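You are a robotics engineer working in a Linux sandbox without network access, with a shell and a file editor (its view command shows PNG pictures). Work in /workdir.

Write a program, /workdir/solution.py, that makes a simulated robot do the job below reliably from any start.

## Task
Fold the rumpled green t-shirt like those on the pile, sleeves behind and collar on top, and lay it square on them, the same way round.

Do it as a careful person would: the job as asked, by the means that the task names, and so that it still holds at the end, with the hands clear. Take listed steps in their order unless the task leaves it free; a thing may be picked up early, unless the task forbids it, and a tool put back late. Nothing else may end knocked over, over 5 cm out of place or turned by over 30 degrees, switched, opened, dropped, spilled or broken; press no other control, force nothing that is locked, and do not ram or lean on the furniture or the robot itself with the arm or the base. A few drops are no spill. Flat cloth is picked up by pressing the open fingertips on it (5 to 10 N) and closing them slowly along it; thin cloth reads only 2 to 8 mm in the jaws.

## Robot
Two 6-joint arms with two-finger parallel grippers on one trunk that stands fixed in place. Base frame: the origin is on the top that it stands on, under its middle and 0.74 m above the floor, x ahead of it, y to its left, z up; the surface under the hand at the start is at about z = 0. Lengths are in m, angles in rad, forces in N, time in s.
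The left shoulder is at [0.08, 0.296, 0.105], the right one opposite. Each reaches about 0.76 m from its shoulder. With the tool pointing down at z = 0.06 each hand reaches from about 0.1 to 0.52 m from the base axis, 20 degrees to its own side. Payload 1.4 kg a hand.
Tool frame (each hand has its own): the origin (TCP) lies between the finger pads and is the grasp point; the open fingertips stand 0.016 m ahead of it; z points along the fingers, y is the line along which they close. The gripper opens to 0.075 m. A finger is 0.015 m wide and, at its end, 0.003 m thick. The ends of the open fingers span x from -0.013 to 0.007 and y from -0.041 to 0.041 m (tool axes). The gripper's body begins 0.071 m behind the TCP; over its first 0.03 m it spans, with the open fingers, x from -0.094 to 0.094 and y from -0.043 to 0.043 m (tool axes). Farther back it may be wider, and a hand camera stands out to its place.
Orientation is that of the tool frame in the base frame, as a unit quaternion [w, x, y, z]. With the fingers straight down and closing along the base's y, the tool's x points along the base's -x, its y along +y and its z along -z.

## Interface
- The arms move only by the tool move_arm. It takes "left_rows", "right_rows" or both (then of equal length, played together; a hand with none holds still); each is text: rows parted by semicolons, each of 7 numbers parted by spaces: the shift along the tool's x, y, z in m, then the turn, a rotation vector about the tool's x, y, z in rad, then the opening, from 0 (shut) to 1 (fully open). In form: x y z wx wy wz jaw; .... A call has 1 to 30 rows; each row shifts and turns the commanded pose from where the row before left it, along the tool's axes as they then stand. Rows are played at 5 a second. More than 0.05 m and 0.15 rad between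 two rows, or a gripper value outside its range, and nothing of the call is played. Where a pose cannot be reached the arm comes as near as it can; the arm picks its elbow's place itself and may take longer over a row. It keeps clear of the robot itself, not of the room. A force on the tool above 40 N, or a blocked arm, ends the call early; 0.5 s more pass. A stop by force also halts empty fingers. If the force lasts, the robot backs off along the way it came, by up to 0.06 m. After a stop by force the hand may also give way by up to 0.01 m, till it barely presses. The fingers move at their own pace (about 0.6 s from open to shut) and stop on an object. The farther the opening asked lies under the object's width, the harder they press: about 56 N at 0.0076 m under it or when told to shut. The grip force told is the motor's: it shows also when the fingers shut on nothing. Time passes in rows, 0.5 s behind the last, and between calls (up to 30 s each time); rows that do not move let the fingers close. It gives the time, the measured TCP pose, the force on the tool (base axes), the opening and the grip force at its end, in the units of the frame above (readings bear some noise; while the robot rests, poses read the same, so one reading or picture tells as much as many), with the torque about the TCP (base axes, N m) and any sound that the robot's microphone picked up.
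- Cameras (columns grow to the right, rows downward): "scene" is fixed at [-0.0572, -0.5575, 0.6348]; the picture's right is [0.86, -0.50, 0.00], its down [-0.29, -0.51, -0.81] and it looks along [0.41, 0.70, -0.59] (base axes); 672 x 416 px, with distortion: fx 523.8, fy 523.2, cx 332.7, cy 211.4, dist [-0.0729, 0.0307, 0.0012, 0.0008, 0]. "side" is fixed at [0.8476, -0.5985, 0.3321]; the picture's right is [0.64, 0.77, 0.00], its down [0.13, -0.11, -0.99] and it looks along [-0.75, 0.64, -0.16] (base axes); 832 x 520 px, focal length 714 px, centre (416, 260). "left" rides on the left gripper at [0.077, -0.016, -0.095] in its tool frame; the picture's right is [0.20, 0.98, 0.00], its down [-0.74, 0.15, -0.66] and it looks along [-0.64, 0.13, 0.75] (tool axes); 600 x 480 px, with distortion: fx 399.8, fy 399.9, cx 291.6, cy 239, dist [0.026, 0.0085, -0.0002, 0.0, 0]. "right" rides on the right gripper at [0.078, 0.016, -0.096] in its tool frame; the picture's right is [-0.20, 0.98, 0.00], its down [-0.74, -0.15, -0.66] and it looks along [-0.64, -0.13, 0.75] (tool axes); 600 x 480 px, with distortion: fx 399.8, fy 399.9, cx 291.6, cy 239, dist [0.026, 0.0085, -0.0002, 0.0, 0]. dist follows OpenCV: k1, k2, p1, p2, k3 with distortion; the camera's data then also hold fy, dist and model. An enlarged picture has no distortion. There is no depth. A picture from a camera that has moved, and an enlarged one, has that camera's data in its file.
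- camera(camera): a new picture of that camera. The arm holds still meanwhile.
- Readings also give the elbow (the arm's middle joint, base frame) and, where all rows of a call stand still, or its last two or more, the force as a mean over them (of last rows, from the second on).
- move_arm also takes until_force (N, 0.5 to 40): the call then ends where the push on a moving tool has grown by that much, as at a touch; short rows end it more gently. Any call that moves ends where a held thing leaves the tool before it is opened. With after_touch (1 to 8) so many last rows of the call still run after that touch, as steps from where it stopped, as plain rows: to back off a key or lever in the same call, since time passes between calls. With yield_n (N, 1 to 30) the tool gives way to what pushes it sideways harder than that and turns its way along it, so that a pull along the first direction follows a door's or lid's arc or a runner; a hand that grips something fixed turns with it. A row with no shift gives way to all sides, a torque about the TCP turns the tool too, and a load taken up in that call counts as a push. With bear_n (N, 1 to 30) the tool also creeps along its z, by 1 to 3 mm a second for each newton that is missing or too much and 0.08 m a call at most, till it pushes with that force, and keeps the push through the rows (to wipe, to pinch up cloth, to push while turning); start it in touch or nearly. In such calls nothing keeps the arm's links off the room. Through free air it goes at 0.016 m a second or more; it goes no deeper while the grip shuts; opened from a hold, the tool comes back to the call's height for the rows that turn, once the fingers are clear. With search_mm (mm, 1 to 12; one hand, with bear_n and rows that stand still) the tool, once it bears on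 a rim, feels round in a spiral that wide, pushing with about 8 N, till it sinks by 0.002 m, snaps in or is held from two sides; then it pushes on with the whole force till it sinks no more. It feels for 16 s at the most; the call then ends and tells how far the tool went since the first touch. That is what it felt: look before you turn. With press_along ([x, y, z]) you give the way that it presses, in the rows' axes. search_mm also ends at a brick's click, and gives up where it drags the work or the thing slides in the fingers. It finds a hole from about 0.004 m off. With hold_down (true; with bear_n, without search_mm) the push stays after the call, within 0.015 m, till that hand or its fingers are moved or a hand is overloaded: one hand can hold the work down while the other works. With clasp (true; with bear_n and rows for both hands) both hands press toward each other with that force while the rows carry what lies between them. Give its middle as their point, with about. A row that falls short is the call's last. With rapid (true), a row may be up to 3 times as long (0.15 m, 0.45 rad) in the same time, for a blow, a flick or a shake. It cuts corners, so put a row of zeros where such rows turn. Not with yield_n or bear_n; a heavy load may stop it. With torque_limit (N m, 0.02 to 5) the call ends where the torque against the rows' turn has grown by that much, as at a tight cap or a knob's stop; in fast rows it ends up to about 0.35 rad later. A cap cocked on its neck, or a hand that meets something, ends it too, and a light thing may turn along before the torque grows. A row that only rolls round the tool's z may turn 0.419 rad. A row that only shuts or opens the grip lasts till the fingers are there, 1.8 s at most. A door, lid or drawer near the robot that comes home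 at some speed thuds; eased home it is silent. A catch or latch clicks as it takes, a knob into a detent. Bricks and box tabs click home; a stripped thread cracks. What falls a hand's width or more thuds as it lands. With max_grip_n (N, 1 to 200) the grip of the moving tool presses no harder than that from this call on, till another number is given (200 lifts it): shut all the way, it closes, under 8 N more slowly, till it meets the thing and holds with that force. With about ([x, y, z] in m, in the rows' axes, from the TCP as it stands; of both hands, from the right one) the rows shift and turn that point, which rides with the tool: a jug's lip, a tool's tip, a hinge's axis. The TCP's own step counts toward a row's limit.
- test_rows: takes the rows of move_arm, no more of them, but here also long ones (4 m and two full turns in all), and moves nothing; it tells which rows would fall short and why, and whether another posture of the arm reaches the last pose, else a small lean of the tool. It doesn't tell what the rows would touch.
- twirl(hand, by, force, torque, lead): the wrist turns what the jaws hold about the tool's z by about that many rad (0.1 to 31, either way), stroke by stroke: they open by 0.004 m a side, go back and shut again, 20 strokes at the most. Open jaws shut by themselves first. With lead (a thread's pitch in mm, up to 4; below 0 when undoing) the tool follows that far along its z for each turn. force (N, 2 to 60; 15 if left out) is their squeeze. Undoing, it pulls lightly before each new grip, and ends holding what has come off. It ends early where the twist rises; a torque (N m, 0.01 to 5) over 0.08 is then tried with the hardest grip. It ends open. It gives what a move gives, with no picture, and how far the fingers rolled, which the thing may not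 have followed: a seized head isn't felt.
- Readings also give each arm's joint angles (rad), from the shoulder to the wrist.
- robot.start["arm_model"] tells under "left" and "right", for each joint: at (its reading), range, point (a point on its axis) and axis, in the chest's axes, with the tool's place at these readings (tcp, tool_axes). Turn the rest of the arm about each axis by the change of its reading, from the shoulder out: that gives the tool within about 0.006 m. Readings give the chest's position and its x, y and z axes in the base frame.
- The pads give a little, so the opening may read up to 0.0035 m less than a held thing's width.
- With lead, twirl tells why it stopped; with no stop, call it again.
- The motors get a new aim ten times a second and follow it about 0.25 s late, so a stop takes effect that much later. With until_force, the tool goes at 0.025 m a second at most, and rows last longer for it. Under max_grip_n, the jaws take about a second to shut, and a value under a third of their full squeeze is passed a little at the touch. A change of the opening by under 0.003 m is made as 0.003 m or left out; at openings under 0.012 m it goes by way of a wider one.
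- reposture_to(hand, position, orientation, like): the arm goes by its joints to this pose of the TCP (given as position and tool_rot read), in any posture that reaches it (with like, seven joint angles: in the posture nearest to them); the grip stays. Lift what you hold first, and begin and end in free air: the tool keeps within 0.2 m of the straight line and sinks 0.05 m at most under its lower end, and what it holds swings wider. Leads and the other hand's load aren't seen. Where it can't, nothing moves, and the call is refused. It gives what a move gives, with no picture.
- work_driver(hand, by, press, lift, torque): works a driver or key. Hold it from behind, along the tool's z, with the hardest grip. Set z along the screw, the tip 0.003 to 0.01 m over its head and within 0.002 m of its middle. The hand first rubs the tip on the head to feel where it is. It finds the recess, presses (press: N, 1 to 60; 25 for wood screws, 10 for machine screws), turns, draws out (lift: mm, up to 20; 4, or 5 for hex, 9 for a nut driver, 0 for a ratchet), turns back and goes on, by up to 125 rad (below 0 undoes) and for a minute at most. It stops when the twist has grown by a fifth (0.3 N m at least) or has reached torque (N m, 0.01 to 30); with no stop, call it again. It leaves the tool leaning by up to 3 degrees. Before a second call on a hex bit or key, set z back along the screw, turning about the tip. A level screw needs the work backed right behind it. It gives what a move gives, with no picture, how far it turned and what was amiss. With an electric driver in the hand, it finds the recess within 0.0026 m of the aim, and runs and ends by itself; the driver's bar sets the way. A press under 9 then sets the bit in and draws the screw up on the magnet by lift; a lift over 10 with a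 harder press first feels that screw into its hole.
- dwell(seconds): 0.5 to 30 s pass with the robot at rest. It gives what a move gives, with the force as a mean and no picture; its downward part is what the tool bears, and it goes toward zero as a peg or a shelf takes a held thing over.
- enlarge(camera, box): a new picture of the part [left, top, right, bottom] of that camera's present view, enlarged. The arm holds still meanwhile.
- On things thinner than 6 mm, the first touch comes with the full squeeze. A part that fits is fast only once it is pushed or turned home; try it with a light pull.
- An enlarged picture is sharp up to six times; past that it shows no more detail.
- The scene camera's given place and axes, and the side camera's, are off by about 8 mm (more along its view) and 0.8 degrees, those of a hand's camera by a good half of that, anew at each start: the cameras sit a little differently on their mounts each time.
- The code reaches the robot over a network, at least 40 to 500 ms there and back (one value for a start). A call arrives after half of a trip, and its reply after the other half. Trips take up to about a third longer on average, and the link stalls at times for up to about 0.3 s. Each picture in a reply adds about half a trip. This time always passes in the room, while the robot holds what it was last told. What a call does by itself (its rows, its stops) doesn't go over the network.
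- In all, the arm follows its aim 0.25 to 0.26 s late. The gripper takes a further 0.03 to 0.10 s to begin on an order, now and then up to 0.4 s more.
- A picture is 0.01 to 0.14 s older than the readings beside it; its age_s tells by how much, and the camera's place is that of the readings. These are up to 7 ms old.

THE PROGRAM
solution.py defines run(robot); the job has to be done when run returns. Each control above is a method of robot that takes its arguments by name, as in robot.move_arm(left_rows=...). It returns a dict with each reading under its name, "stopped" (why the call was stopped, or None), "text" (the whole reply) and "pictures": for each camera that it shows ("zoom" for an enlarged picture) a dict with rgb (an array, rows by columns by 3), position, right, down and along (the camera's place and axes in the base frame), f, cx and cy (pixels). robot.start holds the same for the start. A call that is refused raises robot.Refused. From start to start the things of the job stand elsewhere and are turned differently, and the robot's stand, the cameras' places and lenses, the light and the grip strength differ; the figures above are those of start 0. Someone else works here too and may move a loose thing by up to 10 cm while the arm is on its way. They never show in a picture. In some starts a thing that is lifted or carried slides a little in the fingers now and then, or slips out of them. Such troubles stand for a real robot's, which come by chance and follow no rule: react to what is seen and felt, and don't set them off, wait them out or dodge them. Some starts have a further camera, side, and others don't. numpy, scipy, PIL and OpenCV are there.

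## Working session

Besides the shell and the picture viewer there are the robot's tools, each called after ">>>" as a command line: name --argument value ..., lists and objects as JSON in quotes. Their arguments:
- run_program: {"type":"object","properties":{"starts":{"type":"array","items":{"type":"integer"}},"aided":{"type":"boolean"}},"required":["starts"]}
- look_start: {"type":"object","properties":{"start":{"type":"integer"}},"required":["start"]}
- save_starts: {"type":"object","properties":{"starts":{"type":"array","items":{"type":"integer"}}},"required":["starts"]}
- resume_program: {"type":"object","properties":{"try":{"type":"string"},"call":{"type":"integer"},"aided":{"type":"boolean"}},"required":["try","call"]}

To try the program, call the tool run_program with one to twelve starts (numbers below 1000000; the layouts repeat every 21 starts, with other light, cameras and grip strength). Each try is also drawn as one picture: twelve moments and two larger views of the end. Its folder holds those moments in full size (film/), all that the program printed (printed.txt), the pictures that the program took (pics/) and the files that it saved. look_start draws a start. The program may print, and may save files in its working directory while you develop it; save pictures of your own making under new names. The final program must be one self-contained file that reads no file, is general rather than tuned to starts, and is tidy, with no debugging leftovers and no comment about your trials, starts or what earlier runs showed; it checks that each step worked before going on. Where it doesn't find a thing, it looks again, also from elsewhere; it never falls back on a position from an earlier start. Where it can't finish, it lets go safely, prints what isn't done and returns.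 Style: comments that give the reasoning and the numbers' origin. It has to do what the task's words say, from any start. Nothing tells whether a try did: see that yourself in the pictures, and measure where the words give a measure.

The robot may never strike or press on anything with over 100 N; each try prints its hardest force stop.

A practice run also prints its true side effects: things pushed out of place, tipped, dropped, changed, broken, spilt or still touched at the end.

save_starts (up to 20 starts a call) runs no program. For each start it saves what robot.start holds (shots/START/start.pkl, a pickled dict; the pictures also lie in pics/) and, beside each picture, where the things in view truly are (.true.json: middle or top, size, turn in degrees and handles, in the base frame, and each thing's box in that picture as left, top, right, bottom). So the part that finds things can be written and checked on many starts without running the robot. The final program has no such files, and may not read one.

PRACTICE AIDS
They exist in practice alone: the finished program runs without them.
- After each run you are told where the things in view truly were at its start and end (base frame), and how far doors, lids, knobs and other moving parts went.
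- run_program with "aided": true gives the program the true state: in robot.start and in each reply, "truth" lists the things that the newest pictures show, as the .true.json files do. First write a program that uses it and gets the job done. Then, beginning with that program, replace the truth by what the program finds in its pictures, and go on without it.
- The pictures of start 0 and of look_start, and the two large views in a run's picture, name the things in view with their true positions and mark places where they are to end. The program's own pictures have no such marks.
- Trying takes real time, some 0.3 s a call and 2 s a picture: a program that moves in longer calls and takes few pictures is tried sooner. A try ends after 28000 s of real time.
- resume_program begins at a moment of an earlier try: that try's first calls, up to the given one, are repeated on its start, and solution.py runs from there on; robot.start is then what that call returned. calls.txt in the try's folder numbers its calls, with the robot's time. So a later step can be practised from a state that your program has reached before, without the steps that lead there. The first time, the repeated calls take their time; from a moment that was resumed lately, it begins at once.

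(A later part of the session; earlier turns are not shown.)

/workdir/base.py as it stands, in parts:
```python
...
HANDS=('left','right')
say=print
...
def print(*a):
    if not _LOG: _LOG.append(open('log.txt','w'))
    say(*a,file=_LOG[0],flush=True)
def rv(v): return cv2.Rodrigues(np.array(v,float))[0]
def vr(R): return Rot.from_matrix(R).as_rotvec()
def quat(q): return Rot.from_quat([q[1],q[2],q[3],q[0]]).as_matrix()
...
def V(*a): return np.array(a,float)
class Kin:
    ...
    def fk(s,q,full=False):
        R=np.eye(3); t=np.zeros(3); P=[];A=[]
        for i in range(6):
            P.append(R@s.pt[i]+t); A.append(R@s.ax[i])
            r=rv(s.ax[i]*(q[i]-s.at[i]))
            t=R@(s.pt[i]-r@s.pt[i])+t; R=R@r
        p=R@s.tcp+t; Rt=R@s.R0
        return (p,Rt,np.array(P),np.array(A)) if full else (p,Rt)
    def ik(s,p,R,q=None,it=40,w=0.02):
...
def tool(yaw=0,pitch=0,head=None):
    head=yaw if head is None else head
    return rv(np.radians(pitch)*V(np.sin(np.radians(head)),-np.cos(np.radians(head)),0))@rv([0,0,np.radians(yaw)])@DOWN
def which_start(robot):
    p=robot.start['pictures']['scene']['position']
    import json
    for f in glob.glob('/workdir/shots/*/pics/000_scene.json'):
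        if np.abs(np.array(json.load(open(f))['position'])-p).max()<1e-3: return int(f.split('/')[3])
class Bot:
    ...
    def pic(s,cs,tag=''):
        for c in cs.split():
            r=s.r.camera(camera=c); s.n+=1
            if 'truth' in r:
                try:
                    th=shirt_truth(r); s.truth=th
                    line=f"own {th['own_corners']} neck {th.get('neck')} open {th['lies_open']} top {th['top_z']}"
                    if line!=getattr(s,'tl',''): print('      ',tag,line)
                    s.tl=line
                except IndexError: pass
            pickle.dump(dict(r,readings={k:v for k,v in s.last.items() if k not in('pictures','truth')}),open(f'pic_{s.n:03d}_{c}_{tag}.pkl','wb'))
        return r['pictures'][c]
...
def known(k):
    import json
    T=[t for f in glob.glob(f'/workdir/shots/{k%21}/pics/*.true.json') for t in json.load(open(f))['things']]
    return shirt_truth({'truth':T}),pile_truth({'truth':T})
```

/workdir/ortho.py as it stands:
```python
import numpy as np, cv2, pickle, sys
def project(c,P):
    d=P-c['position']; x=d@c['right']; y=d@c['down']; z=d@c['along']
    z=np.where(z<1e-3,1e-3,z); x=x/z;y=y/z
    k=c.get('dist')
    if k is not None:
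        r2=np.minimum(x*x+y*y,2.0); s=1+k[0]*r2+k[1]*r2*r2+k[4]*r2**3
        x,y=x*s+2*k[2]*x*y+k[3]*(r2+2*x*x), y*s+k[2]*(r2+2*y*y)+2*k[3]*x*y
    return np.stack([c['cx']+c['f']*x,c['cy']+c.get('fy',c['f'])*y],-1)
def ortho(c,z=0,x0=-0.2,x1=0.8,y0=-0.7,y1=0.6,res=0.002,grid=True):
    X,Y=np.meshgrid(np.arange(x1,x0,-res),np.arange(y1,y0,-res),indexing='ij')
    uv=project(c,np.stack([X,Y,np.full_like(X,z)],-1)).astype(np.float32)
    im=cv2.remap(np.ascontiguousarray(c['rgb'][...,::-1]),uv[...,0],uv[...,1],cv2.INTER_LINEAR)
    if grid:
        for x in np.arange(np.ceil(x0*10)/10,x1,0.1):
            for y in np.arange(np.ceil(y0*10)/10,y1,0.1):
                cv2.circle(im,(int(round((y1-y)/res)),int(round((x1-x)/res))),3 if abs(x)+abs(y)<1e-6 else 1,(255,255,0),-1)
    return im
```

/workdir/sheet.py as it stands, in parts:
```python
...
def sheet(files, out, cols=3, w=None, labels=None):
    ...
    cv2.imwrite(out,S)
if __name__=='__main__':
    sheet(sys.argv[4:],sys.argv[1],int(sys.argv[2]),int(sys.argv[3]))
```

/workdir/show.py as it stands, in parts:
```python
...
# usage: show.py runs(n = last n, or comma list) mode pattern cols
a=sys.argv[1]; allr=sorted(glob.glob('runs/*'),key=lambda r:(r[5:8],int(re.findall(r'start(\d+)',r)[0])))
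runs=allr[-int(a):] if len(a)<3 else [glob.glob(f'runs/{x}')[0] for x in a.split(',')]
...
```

View /workdir/v/a.png

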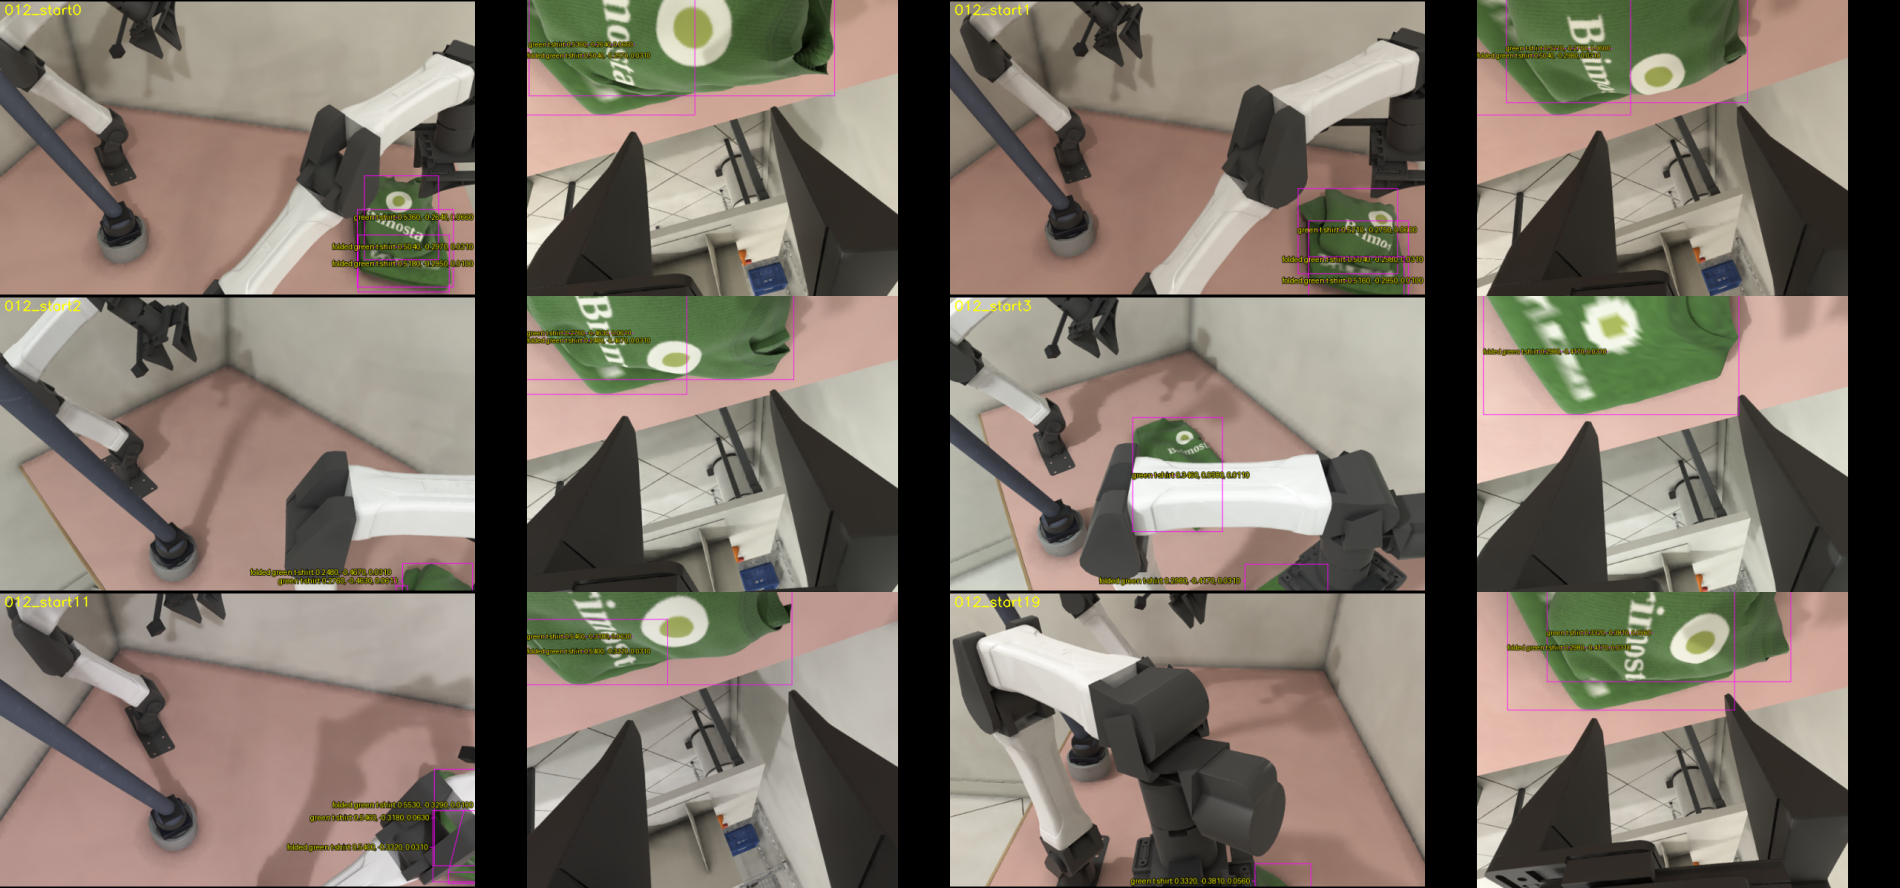

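```bash
cd /workdir; cat > cal1.py <<'E'
import pickle,glob,numpy as np,cv2,re,sys
exec(open('base.py').read()); print=say
from ortho import project
from scipy.optimize import least_squares
from scipy import ndimage as ni
def rays(c,uv):
    K=np.array([[c['f'],0,c['cx']],[0,c.get('fy',c['f']),c['cy']],[0,0,1]])
    x=cv2.undistortPoints(uv.reshape(-1,1,2).astype(np.float64),K,np.array(c.get('dist',[0]*5),float)).reshape(-1,2)
    return np.c_[x,np.ones(len(x))]
def camR(c): return Rot.from_matrix(np.array([c['right'],c['down'],c['along']]).T).as_matrix()
def greenness(rgb):
    f=cv2.GaussianBlur(rgb.astype(np.float32),(0,0),0.8); s=f.sum(2)+20
    return (f[...,1]-f[...,0]),s
def edges(c):
    d,s=greenness(c['rgb']); g=d/s
    m=(g>0.02)&(d>6); m=ni.binary_opening(m,iterations=2); m=ni.binary_fill_holes(m)
    pink=ni.binary_opening((g<-0.035)&(s>170),iterations=1)
    ok=ni.distance_transform_edt(~pink)<4.5
    e=m&~ni.binary_erosion(m,border_value=1)&ok
    v,u=np.nonzero(e); return np.c_[u,v].astype(float),m
def load(f):
    r=pickle.load(open(f,'rb')); c=list(r['pictures'].values())[0]; k=int(re.findall(r'start(\d+)',f)[0])
    t=known(k)[0]; O=np.array(t['own_corners'])
    return r,c,t
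if __name__=='__main__':
    fs=sorted(glob.glob('runs/011_start[09]/pic_*high*.pkl'))[::3]
    from sheet import sheet; ims=[]
    for f in fs:
        r,c,t=load(f); uv,m=edges(c); im=c['rgb'][...,::-1].copy(); im[uv[:,1].astype(int),uv[:,0].astype(int)]=(0,0,255); ims.append(im)
    sheet(ims,'v/a.png',4,480)
    print(c.keys(),r['readings'].keys())
E
python cal1.py; python - <<'E'
exec(open('/workdir/base.py').read())
d=pickle.load(open('/workdir/shots/2/start.pkl','rb')); k=Kin(d['arm_model']['left'],V(0,0,.1049))
say(k.rng); q,_,_=k.ik(V(0.24,0.207,0.06),tool(90,35,0),V(0,0,1.5,1.3,1.5,-1.5)); say(q,k.fk(q,True)[2].round(3))
E
```

```text
dict_keys(['position', 'right', 'down', 'along', 'f', 'cx', 'cy', 'fy', 'dist', 'model', 'age_s', 'rgb']) dict_keys(['stopped', 'text', 'clock', 'left_position', 'left_tool_rot', 'left_wrist_force', 'left_torque', 'left_finger_gap', 'left_grasp_force', 'left_joint angles', 'left_elbow', 'right_position', 'right_tool_rot', 'right_wrist_force', 'right_torque', 'right_finger_gap', 'right_grasp_force', 'right_joint angles', 'right_elbow', "right joints allow a turn about the tool's z of", 'chest position', 'chest axes'])
[[-2.58309  3.01942]
 [-1.53589  2.05949]
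 [ 0.03491  3.05433]
 [-1.53589  1.53589]
 [ 0.03491  3.10669]
 [-2.05949  2.05949]]
[ 0.51401546 -0.93925216  2.75583686  0.77624613  1.85120236  1.99949   ] [[ 0.06   0.3    0.064]
 [ 0.077  0.29   0.105]
 [-0.108  0.395  0.261]
 [ 0.112  0.271  0.259]
 [ 0.174  0.235  0.217]
 [ 0.165  0.252  0.167]]
```

View /workdir/v/a.png

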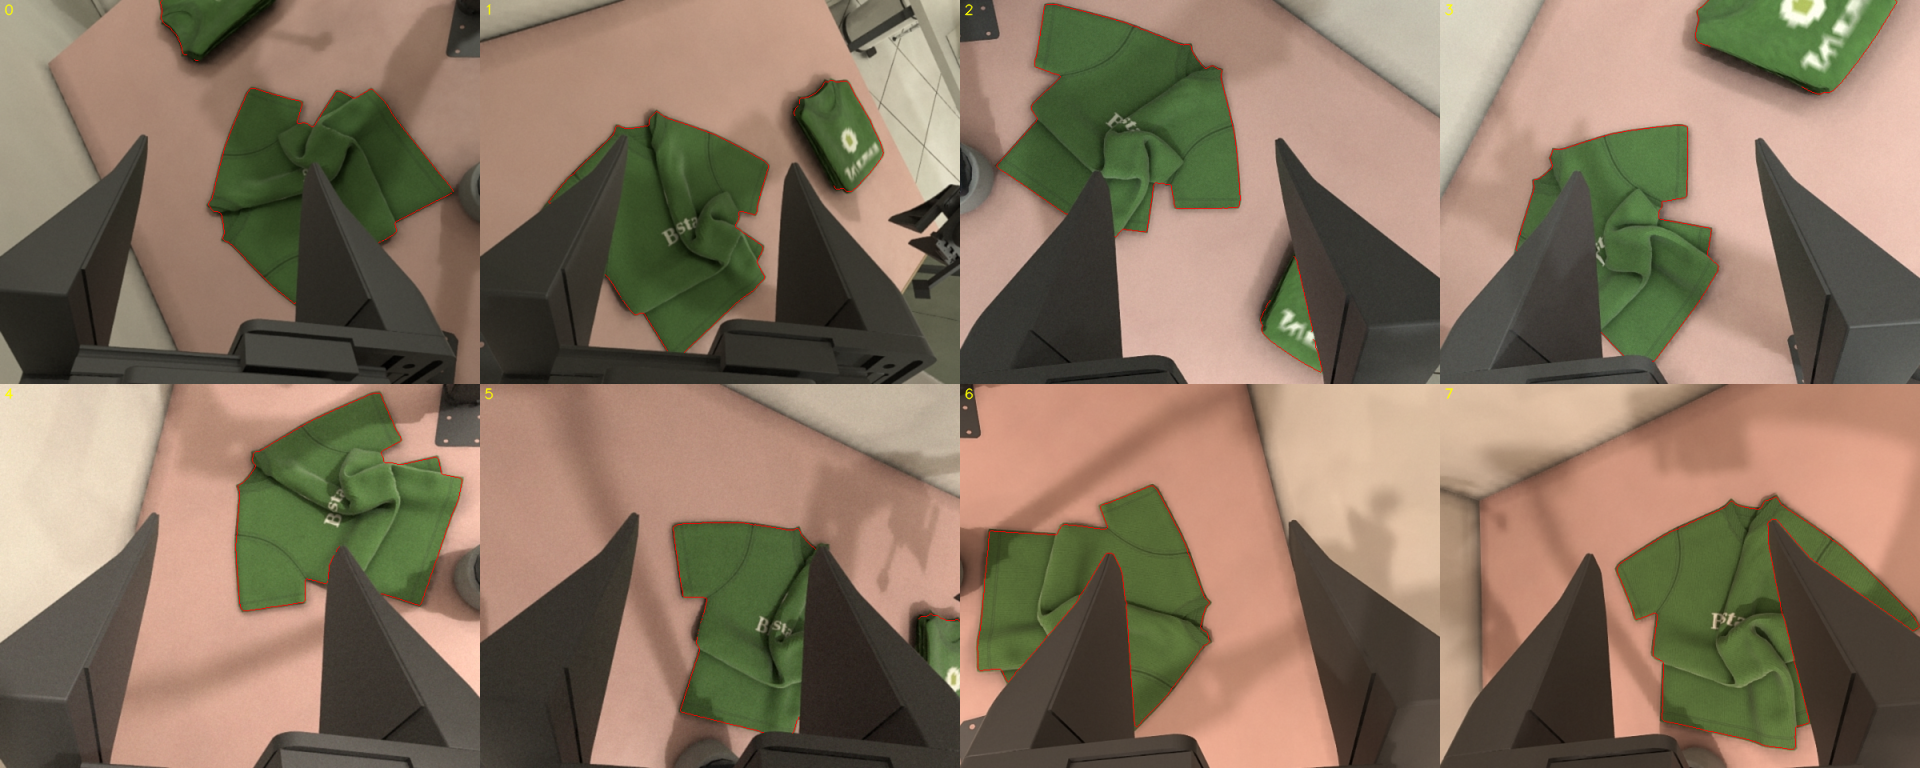

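```bash
cd /workdir; cat > cal2.py <<'E'
from cal1 import *
fs=sorted(f for f in glob.glob('runs/011_start*/pic_*.pkl') if re.search('high|low',f))
D=[];acc={'left':0,'right':0}
for f in fs:
    r,c,t=load(f); h='left' if '_left_' in f else 'right'
    d,s=greenness(c['rgb']); acc[h]=acc[h]+((np.abs(d/s)<0.045)&(s<260))*1.0
    D.append(dict(f=f,h=h,c=c,t=t,rd=r['readings'],k=int(re.findall(r'start(\d+)',f)[0])))
FM={h:acc[h]/(len(fs)/2)>0.5 for h in acc}
cv2.imwrite('v/a.png',np.hstack([acc[h]/(len(fs)/2)*255 for h in acc]))
for h in FM:
    cn=max(cv2.findContours(FM[h].astype(np.uint8),cv2.RETR_EXTERNAL,cv2.CHAIN_APPROX_NONE)[0],key=len)
    print(h,cv2.approxPolyDP(cn,3,True).reshape(-1,2).tolist())
FM={h:ni.binary_dilation(FM[h],iterations=14) for h in FM}
def frame(t):
    O=np.array(t['own_corners'])[:,:2]; P=np.r_[O,[t['neck'][:2]]]
    Q=np.array([[-0.182,0.08],[-0.082,-0.138],[0.066,-0.198],[0.042,0.232],[0.172,0]])
    a=P-P.mean(0);b=Q-Q.mean(0); th=np.arctan2((b[:,0]*a[:,1]-b[:,1]*a[:,0]).sum(),(a*b).sum())
    R=rv([0,0,th]); return R,np.r_[P.mean(0)-R[:2,:2]@Q.mean(0),0]
for d in D:
    uv,m=edges(d['c']); uv=uv[~FM[d['h']][uv[:,1].astype(int),uv[:,0].astype(int)]][::3]
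    d['rays']=rays(d['c'],uv) if len(uv) else np.zeros((0,3)); d['Rc']=camR(d['c']); d['pc']=np.array(d['c']['position']); d['A'],d['o']=frame(d['t'])
    d['c']={k:v for k,v in d['c'].items() if k!='rgb'}
pickle.dump(D,open('v/D.pkl','wb'))
E
python cal2.py
```

```text
left [[0, 303], [1, 479], [236, 479], [170, 475], [170, 471], [234, 473], [263, 479], [590, 479], [592, 474], [594, 479], [599, 475], [599, 456], [570, 406], [564, 406], [566, 398], [554, 387], [556, 382], [546, 378], [542, 382], [536, 370], [540, 366], [530, 352], [522, 351], [513, 333], [501, 326], [501, 320], [501, 325], [494, 324], [491, 317], [499, 318], [494, 313], [488, 315], [482, 299], [443, 256], [420, 217], [413, 223], [401, 206], [390, 220], [379, 423], [315, 423], [292, 463], [284, 469], [132, 458], [113, 438], [118, 438], [117, 417], [129, 358], [153, 296], [167, 244], [177, 169], [171, 174], [167, 165], [132, 208]]
right [[171, 215], [130, 276], [19, 404], [0, 437], [0, 479], [282, 479], [267, 445], [262, 449], [251, 438], [240, 438], [233, 431], [223, 438], [213, 431], [207, 439], [200, 432], [188, 246], [178, 221], [174, 222]][ WARN:0@1.796] global loadsave.cpp:1063 imwrite_ Unsupported depth image for selected encoder is fallbacked to CV_8U.
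```

View /workdir/v/a.png

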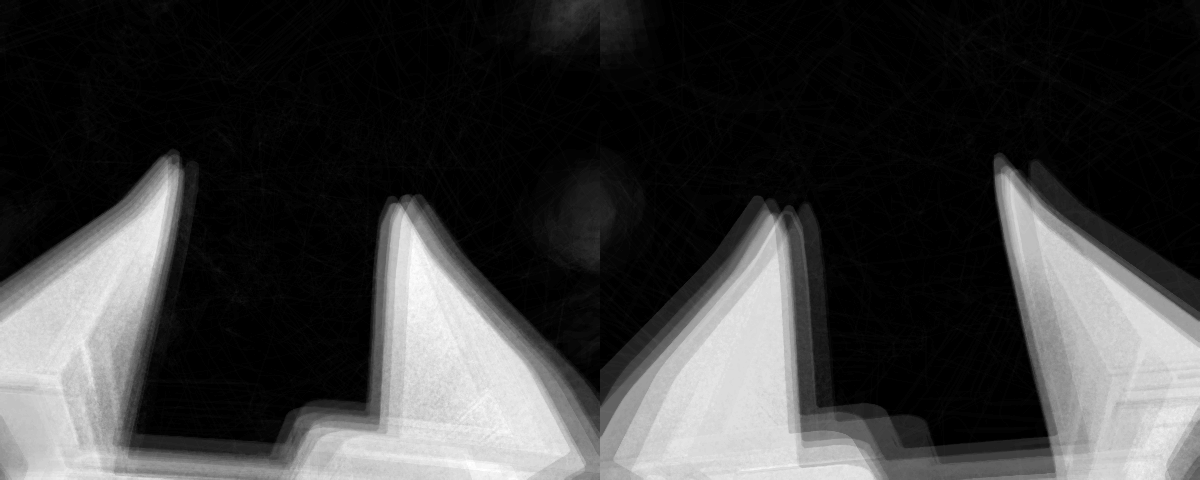

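```bash
cd /workdir; python - <<'E'
s=open('cal2.py').read()
s=s.replace("acc={'left':0,'right':0}","acc={}").replace("acc[h]=acc[h]+((np.abs(d/s)<0.045)&(s<260))*1.0","kk=(f[:17],h); acc[kk]=acc.get(kk,0)+((d/s<0.02)&(d/s>-0.075)&(s<270))*1.0")
a=s.index("FM={h:acc");b=s.index("def frame")
s=s[:a]+"FM={k:ni.binary_dilation(ni.binary_opening(acc[k]>=10,iterations=1),iterations=9) for k in acc}\ncv2.imwrite('v/a.png',cv2.resize(np.vstack([np.hstack(list(FM.values())[i:i+8]) for i in(0,8)]).astype(np.uint8)*255,None,fx=0.3,fy=0.3))\n"+s[b:]
s=s.replace("FM[d['h']]","FM[d['f'][:17],d['h']]")
open('cal2.py','w').write(s)
E
python cal2.py; cp v/a.png v/b.png; cat > cal3.py <<'E'
from cal1 import *
from scipy.spatial import cKDTree
D=pickle.load(open('v/D.pkl','rb'))
def back(d,x):
    # x: turn (base axes) about the TCP, shift
    R=rv(x[:3]); tcp=np.array(d['rd'][d['h']+'_position']); pc=tcp+R@(d['pc']-tcp)+x[3:]
    v=d['rays']@(R@d['Rc']).T; P=pc+v*((0.003-pc[2])/np.minimum(v[:,2:],-1e-3))
    return ((P-d['o'])@d['A'])[:,:2]
# first template from the registered picture
T=np.array([(0.04,0.234),(0.128,0.133),(0.168,0.069),(0.179,0.06),(0.172,0.03),(0.192,-0.007),(0.183,-0.016),(0.146,-0.09),(0.066,-0.2),(-0.01,-0.17),(0.0,-0.11),(-0.085,-0.135),(-0.12,-0.135),(-0.18,0.077),(-0.085,0.1),(-0.082,0.112),(-0.017,0.133),(-0.035,0.163),(0.04,0.234)])
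TP=np.concatenate([np.linspace(a,b,40) for a,b in zip(T,T[1:])])
for d in D: d['x']=np.zeros(6)
def fit(d,tree,TP,N,scales):
    x=d['x']
    for sc in scales:
        for _ in range(4):
            P=back(d,x); dist,i=tree.query(P); w=1/(1+(dist/sc)**2)**2*(dist<4*sc)
            if w.sum()<20: return None
            J=np.stack([((back(d,x+np.eye(6)[j]*1e-5)-P)*N[i]).sum(1)/1e-5 for j in range(6)],1); r=((P-TP[i])*N[i]).sum(1)
            w=w*40/w.sum()/(sc/3)**2; pr=np.diag(1/np.array([.07]*3+[.012]*3)**2)
            H=J.T@(J*w[:,None])+pr; x=x-np.linalg.solve(H,J.T@(w*r)+pr@x)
    d['x']=x; d['sd']=np.sqrt(np.diag(np.linalg.inv(H))); d['in']=(dist<0.003).sum(); d['med']=np.median(dist[dist<0.02])
    return True
def normals(TP):
    tree=cKDTree(TP); N=[]
    for p in TP:
        q=TP[tree.query_ball_point(p,0.006)]; q=q-q.mean(0); N.append(np.linalg.eigh(q.T@q)[1][:,0])
    return tree,np.array(N)
for it in range(5):
    tree,N=normals(TP)
    ok=[d for d in D if len(d['rays'])>30 and fit(d,tree,TP,N,[0.03,0.015,0.008,0.004,0.002] if it<2 else [0.006,0.003,0.0015])]
    P=np.concatenate([back(d,d['x']) for d in ok if d['in']>100]); P=P[(np.abs(P)<0.26).all(1)]
    Hh=ni.gaussian_filter(np.histogram2d(*P.T,bins=520,range=[[-.26,.26]]*2)[0],1.0)
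    Hyy,Hxx=np.gradient(np.gradient(Hh,axis=1),axis=1),np.gradient(np.gradient(Hh,axis=0),axis=0)
    rid=(Hh>0.8)&(Hh>0.8*ni.maximum_filter(Hh,5))
    TP=np.argwhere(rid)*0.001-0.2595
    print(it,len(ok),np.median([d['med'] for d in ok]))
im=np.clip(Hh*40,0,255).astype(np.uint8)[::-1,::-1]; im=cv2.cvtColor(cv2.resize(im,None,fx=1.5,fy=1.5),cv2.COLOR_GRAY2BGR)
for q in [[-0.182,0.08],[-0.082,-0.138],[0.066,-0.198],[0.042,0.232],[0.172,0]]: cv2.circle(im,(int((0.26-q[1])*1500),int((0.26-q[0])*1500)),3,(0,0,255),-1)
cv2.imwrite('v/a.png',im)
pickle.dump((ok,TP),open('v/D2.pkl','wb'))
for d in ok:
    if d['k'] in(0,9):
        Rt=quat(d['rd'][d['h']+'_tool_rot'])
        print(d['k'],d['f'][-18:-4],d['in'],'base',np.degrees(d['x'][:3]).round(1),'tool',np.degrees(Rt.T@d['x'][:3]).round(1),(d['x'][3:]*1e3).round(),'sd',np.degrees(d['sd'][:3]).max().round(1),(d['sd'][3:]*1e3).max().round())
E
python cal3.py
```

```text
0 192 0.0016658417225899858
1 192 0.0005894458676217807
2 192 0.0005250398319216235
3 192 0.0005192040844018983
4 192 0.0005058593770209779
0 _003_left_high 230 base [ 1.3 -2.5  1.8] tool [ 2.6 -1.7  1.2] [ 5.  1. 12.] sd 0.3 2.0
0 _005_left_high 224 base [ 0.7 -3.9  2.2] tool [ 3.9 -1.2  2. ] [-5.  1. 20.] sd 0.2 1.0
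0 _007_left_high 235 base [ 0.8 -1.3  1.1] tool [ 1.3 -1.2  0.4] [14. -0.  9.] sd 0.3 2.0
0 _010_left_high 214 base [-2.3 -3.5  0.6] tool [-1.9  3.5 -1.5] [-10. -10.  23.] sd 0.2 1.0
0 _012_left_high 197 base [-0.7 -1.5  0.3] tool [-0.5  1.4 -0.7] [  3. -17.  18.] sd 0.5 3.0
0 _014_left_high 226 base [-0.5 -4.3 -0.1] tool [-0.5 -3.7  2.1] [ 1. -2.  7.] sd 0.1 1.0
0 c_016_left_low 147 base [-0.3 -2.5  0.3] tool [-1.7 -1.8 -0.3] [12. -7.  8.] sd 0.2 1.0
0 c_018_left_low 175 base [-0.9 -4.8 -0.6] tool [-4.8 -1.   0.6] [ 4. -2.  4.] sd 0.1 0.0
0 c_020_left_low 209 base [ 0.3 -2.2  1.4] tool [-0.7 -2.1 -1.4] [  6. -12.  10.] sd 0.2 1.0
0 c_022_left_low 273 base [ 0.1 -3.7  0.3] tool [ 1.1 -3.5 -0.5] [ -1. -16.   4.] sd 0.1 0.0
0 c_024_left_low 140 base [-0.4 -5.2  0.1] tool [-5.2  0.4  0.8] [ 3. -1.  7.] sd 0.2 1.0
0 c_026_left_low 148 base [ 0.7 -2.6  0.4] tool [-1.8 -1.8 -0.7] [ 5. -7.  6.] sd 1.6 5.0
0 030_right_high 306 base [-2.6  6.1 -1.6] tool [ 3.6 -3.5  4.6] [ 21.  -2. -26.] sd 0.2 1.0
0 032_right_high 288 base [-1.6  5.9 -1.5] tool [ 3.2 -2.9  4.5] [ 23.  -3. -22.] sd 0.1 1.0
0 034_right_high 264 base [-3.5  4.8 -2.1] tool [ 3.1 -3.9  3.9] [ 14.  -3. -26.] sd 0.3 2.0
0 037_right_high 223 base [-4.7  1.2  0.1] tool [-3.3 -1.  -3.4] [ 22. -18. -22.] sd 0.2 1.0
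0 039_right_high 138 base [-4.   0.9  0.1] tool [-2.9 -0.5 -2.9] [ 17. -24. -17.] sd 0.4 2.0
0 041_right_high 298 base [-5.   2.3 -0.6] tool [4.4 3.  1.8] [ 13. -11. -14.] sd 0.1 1.0
0 _043_right_low 233 base [-4.7  2.2  0.1] tool [ 1.4  5.  -0.1] [ 11. -12.  -5.] sd 0.3 1.0
0 _045_right_low 276 base [-3.4  3.4  0.4] tool [-3.4  3.4 -0.4] [  6. -11.  -4.] sd 0.1 0.0
0 _047_right_low 207 base [-6.1  2.5 -0.5] tool [5.6 3.5 0.5] [ 15. -10.  -1.] sd 0.3 1.0
0 _049_right_low 212 base [-6.4 -0.8  2.3] tool [ 5.3 -2.9 -3.2] [ 17. -18. -14.] sd 0.3 1.0
0 _051_right_low 335 base [-4.   3.1  0.8] tool [-3.8  3.4 -0.1] [  4. -13.  -6.] sd 0.1 0.0
0 _053_right_low 196 base [-3.3 -0.8  1.4] tool [ 3.4  1.  -0.8] [ 11. -11. -16.] sd 0.6 1.0
9 _003_left_high 289 base [-0.1 -0.6 -1.1] tool [-0.3  0.6  1.1] [13. -5.  2.] sd 0.2 1.0
9 _005_left_high 271 base [ 0.1 -1.6 -1.3] tool [0.1 0.8 1.9] [ 7. -6.  8.] sd 0.1 1.0
9 _007_left_high 238 base [-0.2  0.  -1.1] tool [-0.6  0.7  0.7] [16. -6. -2.] sd 0.2 1.0
9 _010_left_high 166 base [ 0.7  0.7 -1.2] tool [-0.2 -1.   1.2] [-0. -4. -8.] sd 0.3 2.0
9 _012_left_high 155 base [ 1.3  1.8 -0.7] tool [ 0.6 -1.7  1.5] [  3.  -5. -15.] sd 0.3 2.0
9 _014_left_high 209 base [-0.4 -0.4 -0.9] tool [ 0.4 -0.   1. ] [  1. -14.   5.] sd 0.1 1.0
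9 c_016_left_low 162 base [-1.   0.4 -0.1] tool [ 0.9 -0.5  0.1] [  2. -15.  -5.] sd 0.2 1.0
9 c_018_left_low 226 base [-1.4  0.5 -0.5] tool [ 0.5 -1.4  0.5] [ -2. -14.  -8.] sd 0.1 1.0
9 c_020_left_low 164 base [-0.  -0.7  0.2] tool [-0.1 -0.7 -0.2] [  7. -14. -10.] sd 0.3 1.0
9 c_022_left_low 195 base [-0.5 -1.8 -1. ] tool [ 1.3 -1.5  0.8] [  9.  -4. -16.] sd 0.3 1.0
9 c_024_left_low 261 base [-1.3  0.6 -0.7] tool [ 0.4 -1.4  0.6] [ -3. -13.  -7.] sd 0.1 0.0
9 c_026_left_low 141 base [-1.7  0.1 -0.7] tool [ 1.4 -0.8  1. ] [  7. -15.  -9.] sd 2.0 3.0
9 030_right_high 245 base [ 0.2 -4.1 -0.6] tool [-3.2  0.2 -2.7] [-6. -8.  2.] sd 0.3 2.0
9 032_right_high 255 base [-0.6 -5.7 -0.7] tool [-4.1 -0.  -4.1] [-18.  -3.   2.] sd 0.2 1.0
9 034_right_high 196 base [-0.4 -1.9  0.5] tool [-0.9 -0.2 -1.8] [13.  1. -2.] sd 0.3 2.0
9 037_right_high 289 base [ 1.3 -3.3 -0.1] tool [1.6 3.2 0.5] [-11.   5.   8.] sd 0.2 1.0
9 039_right_high 203 base [ 0.  -2.5  1.1] tool [ 1.1  2.3 -0.7] [-5. 13.  1.] sd 0.7 4.0
9 041_right_high 206 base [ 2.1 -3.9  0.7] tool [-1.1 -3.6 -2.6] [-0. -3. -5.] sd 0.1 0.0
9 _043_right_low 193 base [ 1.  -3.1  1.2] tool [ 1.7 -2.8 -1.2] [ 7.  5. -5.] sd 0.2 1.0
9 _045_right_low 201 base [ 0.2 -3.   1.5] tool [ 3.  -0.2 -1.5] [ 7.  6. -2.] sd 0.2 1.0
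9 _047_right_low 212 base [ 1.2 -4.   1.9] tool [-0.5 -4.1 -1.9] [ 4.  1. -8.] sd 0.2 1.0
9 _049_right_low 185 base [ 1.3 -3.1  2. ] tool [-2.6 -2.5 -1.6] [-0.  1. -4.] sd 0.1 1.0
9 _051_right_low 164 base [-3.5 -5.5 -0.7] tool [ 4.8  4.4 -0.2] [-4. 12. 10.] sd 0.4 1.0
9 _053_right_low 146 base [ 0.5 -1.1  1.4] tool [ 0.4 -1.2 -1.4] [ 7.  6. -1.] sd 0.7 2.0
```

View /workdir/v/a.png

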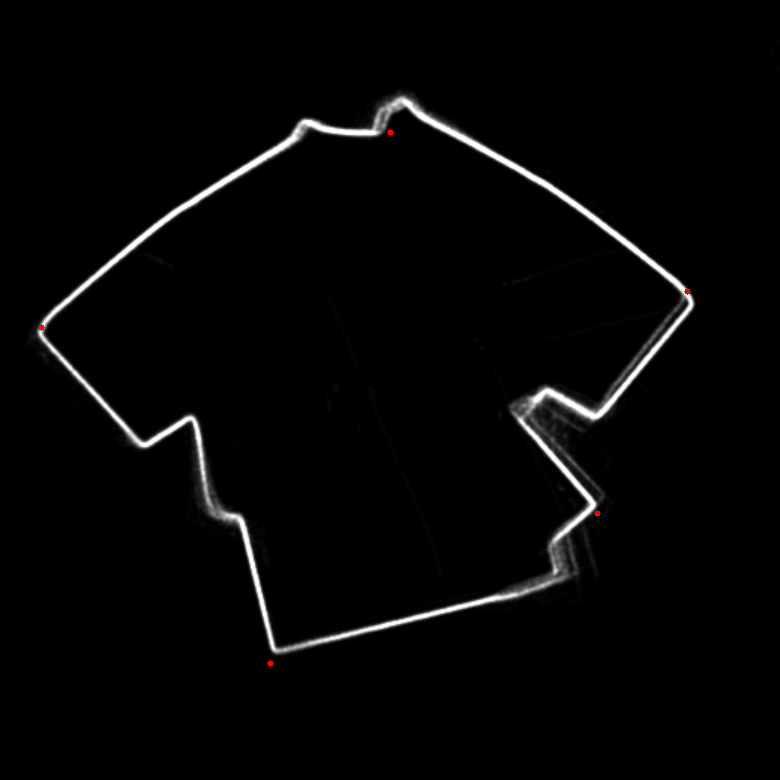

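```bash
cd /workdir; cat > cal4.py <<'E'
from cal1 import *
src=open('cal3.py').read(); exec(src[:src.index('# first')]); exec(src[src.index('def fit'):src.index('for it in')])
D,TP=pickle.load(open('v/D2.pkl','rb'))
px=np.array([[275,652],[596,505],[691,299],[40,331]],float); a=np.c_[0.26-px[:,1]/1500,0.26-px[:,0]/1500]
Hm=cv2.getPerspectiveTransform(a.astype(np.float32),np.array([[-0.182,0.08],[-0.082,-0.138],[0.064,-0.199],[0.041,0.233]],np.float32))
TP=cv2.perspectiveTransform(TP[None],Hm)[0]; tree,N=normals(TP)
D=[d for d in D if fit(d,tree,TP,N,[0.012,0.006,0.003,0.0015])]
pickle.dump((D,TP),open('v/D3.pkl','wb'))
E
python cal4.py; cat > cal5.py <<'E'
from cal1 import *
D,TP=pickle.load(open('v/D3.pkl','rb'))
M=pickle.load(open('shots/2/start.pkl','rb'))['arm_model']; K={h:Kin(M[h],V(0,0,.1049)) for h in HANDS}
D=[d for d in D if d['sd'][:3].max()<0.007 and d['med']<0.0012]
for d in D:
    h=d['h']; q=np.array(d['rd'][h+'_joint angles'])[[0,1,3,4,5,6]]; p,R,P,A=K[h].fk(q,True); d['q']=q
    tcp=np.array(d['rd'][h+'_position']); d['Rt']=quat(d['rd'][h+'_tool_rot']); d['fkerr']=np.r_[vr(d['Rt']@R.T),tcp-p]
    d['J']=np.r_[A.T,np.cross(A,tcp-P).T]
    cam=d['pc']-tcp
    d['C']=np.block([[d['Rt'],np.zeros((3,3))],[np.cross(d['Rt'].T,-cam).T,d['Rt']]])
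    com=[(P[1]+P[2])/2,(P[2]+P[3])/2,P[3],P[5]+0.06*R[:,2]]; m=[1.4,1.0,0.5,1.0]
    d['tau']=np.array([sum(mm*9.8*A[j]@np.cross(c-P[j],-Z) for c,mm,l in zip(com,m,[1,2,3,5]) if l>=j) for j in range(6)])
print(len(D),'fk err',np.std([d['fkerr'] for d in D],0).round(4))
X=np.array([d['x'] for d in D]); print('raw mean',np.degrees(X[:,:3].mean(0)).round(1),(X[:,3:].mean(0)*1e3).round(),'sd',np.degrees(X[:,:3].std(0)).round(1),(X[:,3:].std(0)*1e3).round())
Wt=np.array([1/0.005]*3+[1/0.002]*3)
def trial(name,cols,prior,show=False):
    res=[];out=[]
    for k in sorted({d['k'] for d in D}):
        for h in HANDS:
            E=[d for d in D if d['k']==k and d['h']==h]
            A=np.concatenate([cols(d)*Wt[:,None] for d in E]); b=np.concatenate([d['x']*Wt for d in E])
            x=np.linalg.solve(A.T@A+np.diag(1/np.array(prior)**2),A.T@b); res+=[d['x']-cols(d)@x for d in E]; out.append(x)
            if show: print(k,h,len(E),np.degrees(x[:6]).round(1),np.degrees(x[6:9]).round(1),(x[9:12]*1e3).round(),x[12:].round(4))
    res=np.array(res); print(name,np.degrees(res[:,:3].std(0)).round(2),(res[:,3:].std(0)*1e3).round(1)); return np.array(out)
trial('joints',lambda d:d['J'],[0.05]*6)
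trial('joints+cam',lambda d:np.c_[d['J'],d['C']],[0.05]*6+[0.008]*3+[0.004]*3)
trial('+compl',lambda d:np.c_[d['J'],d['C'],(d['J']*d['tau'])[:,1:5]],[0.05]*6+[0.008]*3+[0.004]*3+[0.01]*4,True)
trial('+gain',lambda d:np.c_[d['J'],d['C'],(d['J']*(d['q']-K[d['h']].at))],[0.05]*6+[0.008]*3+[0.004]*3+[0.03]*6)
trial('+base',lambda d:np.c_[d['J'],d['C'],(d['J']*d['tau'])[:,1:5],np.eye(6)[:,3:]],[0.05]*6+[0.008]*3+[0.004]*3+[0.01]*4+[0.01]*3)
E
python cal5.py
```

```text
167 fk err [0.0011 0.0013 0.0012 0.0002 0.0002 0.0002]
raw mean [-0.5 -1.   0.4] [1. 2. 4.] sd [2.4 2.7 2. ] [11. 11. 11.]
joints [1.32 1.5  1.13] [8.9 8.7 7.5]
joints+cam [1.23 1.28 1.1 ] [7.6 7.2 6.7]
0 left 10 [ 0.1 -0.2 -3.9 -3.5  1.7  1. ] [-0.9 -0.5  0.1] [ 12.  -6. -19.] [ 0.0033  0.0157  0.0034 -0.0139]
0 right 10 [-0.9  2.5  3.8  6.   1.6 -2.1] [ 0.4  0.1 -0.1] [-1.  1.  6.] [-0.0008 -0.0256 -0.004   0.0078]
2 left 11 [-1.3  2.2 -5.2  3.3 -1.7 -0.8] [-0.  -0.1 -0. ] [-3.  1.  7.] [-0.002   0.0042  0.0028  0.024 ]
2 right 10 [  0.3  -0.4 -12.    5.7   1.6  -1. ] [ 0.1 -0.5 -0.2] [-8.  5. 26.] [0.0038 0.0185 0.0027 0.0468]
4 left 10 [ 0.2 -2.1 -6.3 -2.5 -1.  -0.5] [-0.1 -1.1  0. ] [ 7. -1. -3.] [ 0.0017  0.0257 -0.0008  0.0026]
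4 right 11 [ 3.1 -2.9 -2.5 -3.3  2.1  0.9] [-1.4 -0.2  0.1] [-3. -6. -2.] [ 0.006   0.0139  0.006  -0.0037]
6 left 12 [ 1.  -1.3 -4.3 -2.9  0.6 -1.4] [ 0.4 -0.2 -0.1] [  6.   4. -12.] [0.004  0.0182 0.015  0.0046]
6 right 11 [ 0.5 -2.  -3.1 -0.2  0.4 -3. ] [ 0.5  0.6 -0.2] [1. 4. 2.] [0.0021 0.0109 0.0171 0.025 ]
9 left 11 [ -0.1   0.4 -12.7  -2.1  -0.3  -0.5] [-0.1 -1.5  0.2] [-1. -6.  8.] [ 0.0023  0.0444  0.0398 -0.0344]
9 right 7 [ 2.5  0.3 -0.5 -3.   3.1  0.7] [-1.  -0.7  0.1] [ 1. -3. -3.] [ 0.0069 -0.0012  0.0118 -0.0156]
14 left 11 [-0.3 -0.5 -7.8  1.8  0.5 -1.3] [-0.4 -1.4  0.1] [ 7. -3.  9.] [ 0.0018  0.0167 -0.0106  0.0287]
14 right 9 [-1.4 -3.6  0.4  2.7 -0.8  2.3] [1.  0.9 0.2] [-1. -4. 10.] [ 0.0066 -0.0111  0.0203  0.0602]
15 left 10 [-2.8 -0.  -1.1  3.1 -1.3 -1.9] [-1.3 -0.5  0.2] [ 3. -3. -1.] [ 0.0022  0.0037  0.0101 -0.022 ]
15 right 11 [ 0.1 -0.9 -0.9  1.9  0.  -3. ] [ 0.8  0.5 -0.3] [-5.  7.  0.] [ 0.0009 -0.0008 -0.0024  0.0202]
19 left 11 [-3.6  4.4 -8.7  6.8 -1.  -3.5] [-1.7 -1.   0.1] [ 1.  0. 17.] [-0.0017  0.0074  0.0191  0.0265]
19 right 12 [ 1.3  0.8 -8.4  2.1  4.4 -2.7] [-0.   0.6  0. ] [ 3. -4. -5.] [0.0008 0.0197 0.0261 0.0132]
+compl [1.16 1.16 1.1 ] [6.8 7.  5.9]
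+gain [1.11 1.1  1.02] [6.8 7.2 5.9]
+base [1.04 1.03 1.05] [6.  6.3 5.4]
```

```bash
cd /workdir; python - <<'E'
s=open('cal5.py').read()
s=s.replace("x=np.linalg.solve(A.T@A+np.diag(1/np.array(prior)**2),A.T@b);","w=np.ones(len(b))\n            for _ in range(15): x=np.linalg.solve(A.T@(A*w[:,None])+np.diag(1/np.array(prior)**2),A.T@(b*w)); w=np.repeat(1/(1+((A@x-b).reshape(-1,6)**2).mean(1)/2),6)\n            if show>1:\n                for d in E: r=d['x']-cols(d)@x; print('   ',d['f'][-18:-4],d['in'],np.degrees(r[:3]).round(1),(r[3:]*1e3).round(),np.degrees(np.linalg.lstsq(d['J']*Wt[:,None],r*Wt,rcond=0.05)[0]).round(1)) if k in(0,9) else 0\n            pass;")
s=s.replace("res[:,:3].std(0)","1.48*np.median(np.abs(res[:,:3]),0)").replace("res[:,3:].std(0)","1.48*np.median(np.abs(res[:,3:]),0)").replace("*4,True)","*4,2)")
open('cal5.py','w').write(s)
E
python cal5.py
```

```text
167 fk err [0.0011 0.0013 0.0012 0.0002 0.0002 0.0002]
raw mean [-0.5 -1.   0.4] [1. 2. 4.] sd [2.4 2.7 2. ] [11. 11. 11.]
joints [0.92 1.28 1.1 ] [7.2 7.3 7. ]
joints+cam [0.86 0.98 0.99] [6.2 5.4 6. ]
    _003_left_high 217 [0.2 0.3 0.1] [2. 1. 4.] [-0.6  1.3 -2.1  1.5 -0.2 -0.6]
    _005_left_high 219 [-0.3 -1.   0.7] [-8. -2.  8.] [ 0.  -0.8 -1.9  1.2  0.3  0.8]
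    _007_left_high 210 [-3.2  2.5 -1.1] [20. 25. -7.] [-9.7  2.1  1.3  2.1 -9.7 -7.6]
    _010_left_high 214 [ 0.3  0.1 -0. ] [-3. -3.  2.] [ 2.   1.2 -1.3  1.9  1.1  2.2]
    _014_left_high 189 [ 0.1 -0.8 -1.8] [-0.  0. -6.] [ 0.4 -0.3  1.3 -1.   0.2 -1.7]
    c_016_left_low 147 [0.4 0.8 1.1] [-1. -2.  1.] [ 0.   0.9 -0.8  0.8 -0.3  1.1]
    c_018_left_low 173 [-1.6 -1.7 -0.8] [-7.  3. -9.] [ 0.1 -4.   6.1 -4.4 -0.3 -0.6]
    c_020_left_low 205 [1.2 0.  3.2] [-8. -6.  7.] [ 1.9  0.7 -2.3  2.6  0.8  5.1]
    c_022_left_low 261 [-0.1 -1.1 -0.4] [-4.  6. -5.] [ 0.6 -2.2  3.9 -2.2  1.   0.2]
    c_024_left_low 140 [-1.3 -2.9  0.4] [-13.   9.   2.] [ 0.5 -6.3  7.6 -4.4  0.9  0.8]
0 left 10 [ 0.8  0.9 -4.2 -0.4  2.2  1.1] [ 0.  -0.6 -0. ] [ 11.  -2. -10.] [ 0.0037  0.004  -0.0063  0.001 ]
    030_right_high 248 [-0.2  1.5 -1.3] [ 9. 11. -5.] [ 4.1  0.6  1.2 -3.9  3.3  5.6]
    032_right_high 238 [1.4 0.4 0.8] [ 8. -5. -2.] [-0.7  0.5  1.9 -2.2 -1.8  0.1]
    034_right_high 192 [ 0.4 -0.1 -0.7] [-4.  3.  1.] [ 1.1 -1.3  1.3 -1.4  0.9  2. ]
    037_right_high 214 [ 2.4 -0.1  1.3] [  8. -21.  -9.] [ -8.8  -8.    6.7  -8.3  -5.8 -11.1]
    041_right_high 248 [ 0.4 -0.2  0.4] [ 2. -5. -5.] [-1.8 -1.   1.9 -0.6 -0.9 -2.2]
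    _043_right_low 233 [-0.  -0.5 -0. ] [ 2.  0. -1.] [-0.1  0.1  0.  -0.5  0.3 -0.1]
    _045_right_low 264 [ 0.2  0.  -0.2] [ 1. -1.  3.] [-0.4  0.1 -0.8  0.7 -0.2 -0.3]
    _047_right_low 207 [-1.7  2.4 -0.5] [ 7. 10. 14.] [-0.4  5.7 -9.7  6.8 -0.9  0.1]
    _049_right_low 212 [-1.8  0.2  1.5] [ 7. 10.  2.] [ 0.1  4.4 -5.9  3.   0.6 -1.5]
    _051_right_low 325 [-0.2  0.6  0.8] [-1. -2.  1.] [-0.2  0.2 -0.6  1.2 -0.3 -1. ]
0 right 10 [-0.5  3.  -0.3  3.9  2.  -2. ] [-0.2 -0.2  0.1] [ 1. -4. -1.] [-0.0032 -0.0042  0.0026 -0.0042]
2 left 11 [-1.1  2.3 -1.6  2.  -1.7 -1. ] [-0. -0.  0.] [-3.  1.  0.] [-0.0013 -0.0042 -0.0022  0.0083]
2 right 10 [ 0.3 -0.9 -1.7  0.2  1.9 -1.1] [-0.2 -0.5 -0.1] [-5.  3.  4.] [ 0.0053  0.0008  0.0066 -0.0011]
4 left 10 [ 0.2 -2.4 -2.3 -2.  -0.9 -0.4] [ 0.2 -0.7  0. ] [ 5. -1. -3.] [ 0.0029  0.0099 -0.0013  0.0026]
4 right 11 [ 1.6 -2.9  0.3 -2.8  0.5  0. ] [-0.3  0.  -0. ] [-3.  1. -1.] [0.0048 0.0033 0.0058 0.0013]
6 left 12 [ 0.8 -1.3 -3.1 -1.1  0.4 -1.4] [ 0.2 -0.5 -0.1] [ 5.  2. -6.] [0.0047 0.0077 0.0045 0.0107]
6 right 11 [ 0.9 -2.4  0.7 -1.7  0.7 -2.7] [ 0.1  0.5 -0.1] [ 1.  2. -3.] [ 0.0016  0.0043  0.0083 -0.0002]
    _003_left_high 237 [ 1.4  1.  -0.9] [10. -5. 18.] [  1.    6.6 -10.5   5.7   0.9  -0.9]
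    _005_left_high 225 [ 0.4 -1.2  0.7] [-17.   4.  12.] [ 0.8 -1.5 -3.7  3.4  1.4  1. ]
    _007_left_high 204 [-1.   0.2 -1.1] [ 8.  6. -5.] [-3.1  0.8  1.2 -0.1 -3.3 -3.4]
    _010_left_high 135 [ 4.3  0.5 -2. ] [ 5. -6. 15.] [-2.2  3.9 -6.3  3.1 -1.5 -5.3]
    _012_left_high 146 [0.4 1.4 0.6] [ 3. 16.  5.] [-1.8 -1.4 -0.7  2.3 -1.5 -1.1]
    _014_left_high 200 [ 0.5  0.1 -1.1] [-5.  6.  1.] [-0.2 -0.5 -0.3  1.8 -0.2 -1.4]
    c_016_left_low 156 [ 0.7 -1.2  1.1] [-2. -5. -9.] [ 1.8 -0.3  2.4 -2.5  1.3  2.9]
    c_018_left_low 211 [-0.2  0.   0.3] [-3. -3. -5.] [ 0.7 -0.2  1.4 -1.3 -0.2  1. ]
    c_020_left_low 163 [-0.5 -3.4  0.1] [  2.   8. -15.] [ 0.1 -3.8  7.5 -6.2  2.4  0.1]
    c_022_left_low 185 [-1.5 -3.3 -1.9] [  4.  19. -14.] [-1.  -6.3 10.9 -8.   2.2 -3. ]
    c_024_left_low 239 [ 0.1 -0.   0.2] [ 1. -2.  2.] [ 0.2  0.4 -0.9  0.5  0.1  0.4]
9 left 11 [ 0.  -0.4 -1.  -1.8 -0.7  0.2] [-0.4 -0.6  0.2] [-4. -6.  5.] [ 0.0046  0.0031  0.0129 -0.0063]
    030_right_high 196 [ 2.2  0.3 -1.6] [ -1. -18.  11.] [-7.1  0.1 -2.4  4.7 -5.2 -3.8]
    034_right_high 181 [-2.   1.1  0.9] [17. 19. -2.] [ 3.4  6.3 -6.8  1.4  2.7  1.4]
    041_right_high 185 [ 0.8  0.2 -0.7] [-6. -3. -2.] [ 0.  -2.2  2.2 -0.8 -0.5  1. ]
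    _043_right_low 189 [-0.5  0.1 -0.4] [-1.  4. -0.] [ 0.9  0.8 -0.6  0.2  0.3  1.3]
    _045_right_low 197 [0.2 0.3 0.5] [2. 0. 2.] [-0.4  0.5 -1.1  0.7 -0.3 -0.9]
    _047_right_low 210 [-0.2 -1.8 -0.2] [-1. -0. -5.] [ 0.8 -1.3  2.3 -2.   1.5  1. ]
    _049_right_low 179 [0.7 0.3 1.2] [ 3. -8. -1.] [-1.4 -1.9  2.5 -1.5 -0.7 -2.6]
9 right 7 [ 2.5  0.1 -0.7 -1.9  2.9  0.6] [-0.7 -0.5  0.1] [-1. -4.  1.] [ 0.0057 -0.0026  0.0022 -0.0032]
14 left 11 [ 0.6 -1.  -4.1  1.   1.2 -0.7] [ 0.2 -1.4  0. ] [ 8. -1.  4.] [ 0.0045  0.006  -0.0087  0.016 ]
14 right 9 [-0.6 -3.2 -0.2  1.2  0.1  2.9] [0.4 0.4 0.2] [-0. -6.  3.] [ 0.0052 -0.0029  0.0121  0.0135]
15 left 10 [-2.7  1.7 -1.2  3.4 -1.2 -1.8] [-1.  -0.1  0.1] [ 6. -2. -8.] [ 0.0016 -0.0003  0.0085 -0.0159]
15 right 11 [-0.2 -1.   0.1  1.2 -0.3 -3.5] [ 0.7  0.5 -0.3] [-5.  6. -3.] [ 0.001  -0.0018 -0.0002  0.0068]
19 left 11 [-2.   3.6 -1.7  3.   0.7 -2.2] [-0.4 -0.5 -0. ] [-3.  4. -1.] [-0.0021 -0.0006  0.0072 -0.0136]
19 right 12 [ 1.3  0.4 -3.8  2.2  4.4 -2.6] [0.1 0.6 0. ] [ 2. -3. -5.] [0.0006 0.0047 0.0091 0.0009]
+compl [0.9  0.83 0.99] [5.  5.7 5.1]
+gain [0.8  0.73 0.7 ] [5.6 5.1 5.5]
+base [0.81 0.73 0.89] [4.8 4.5 5.4]
```

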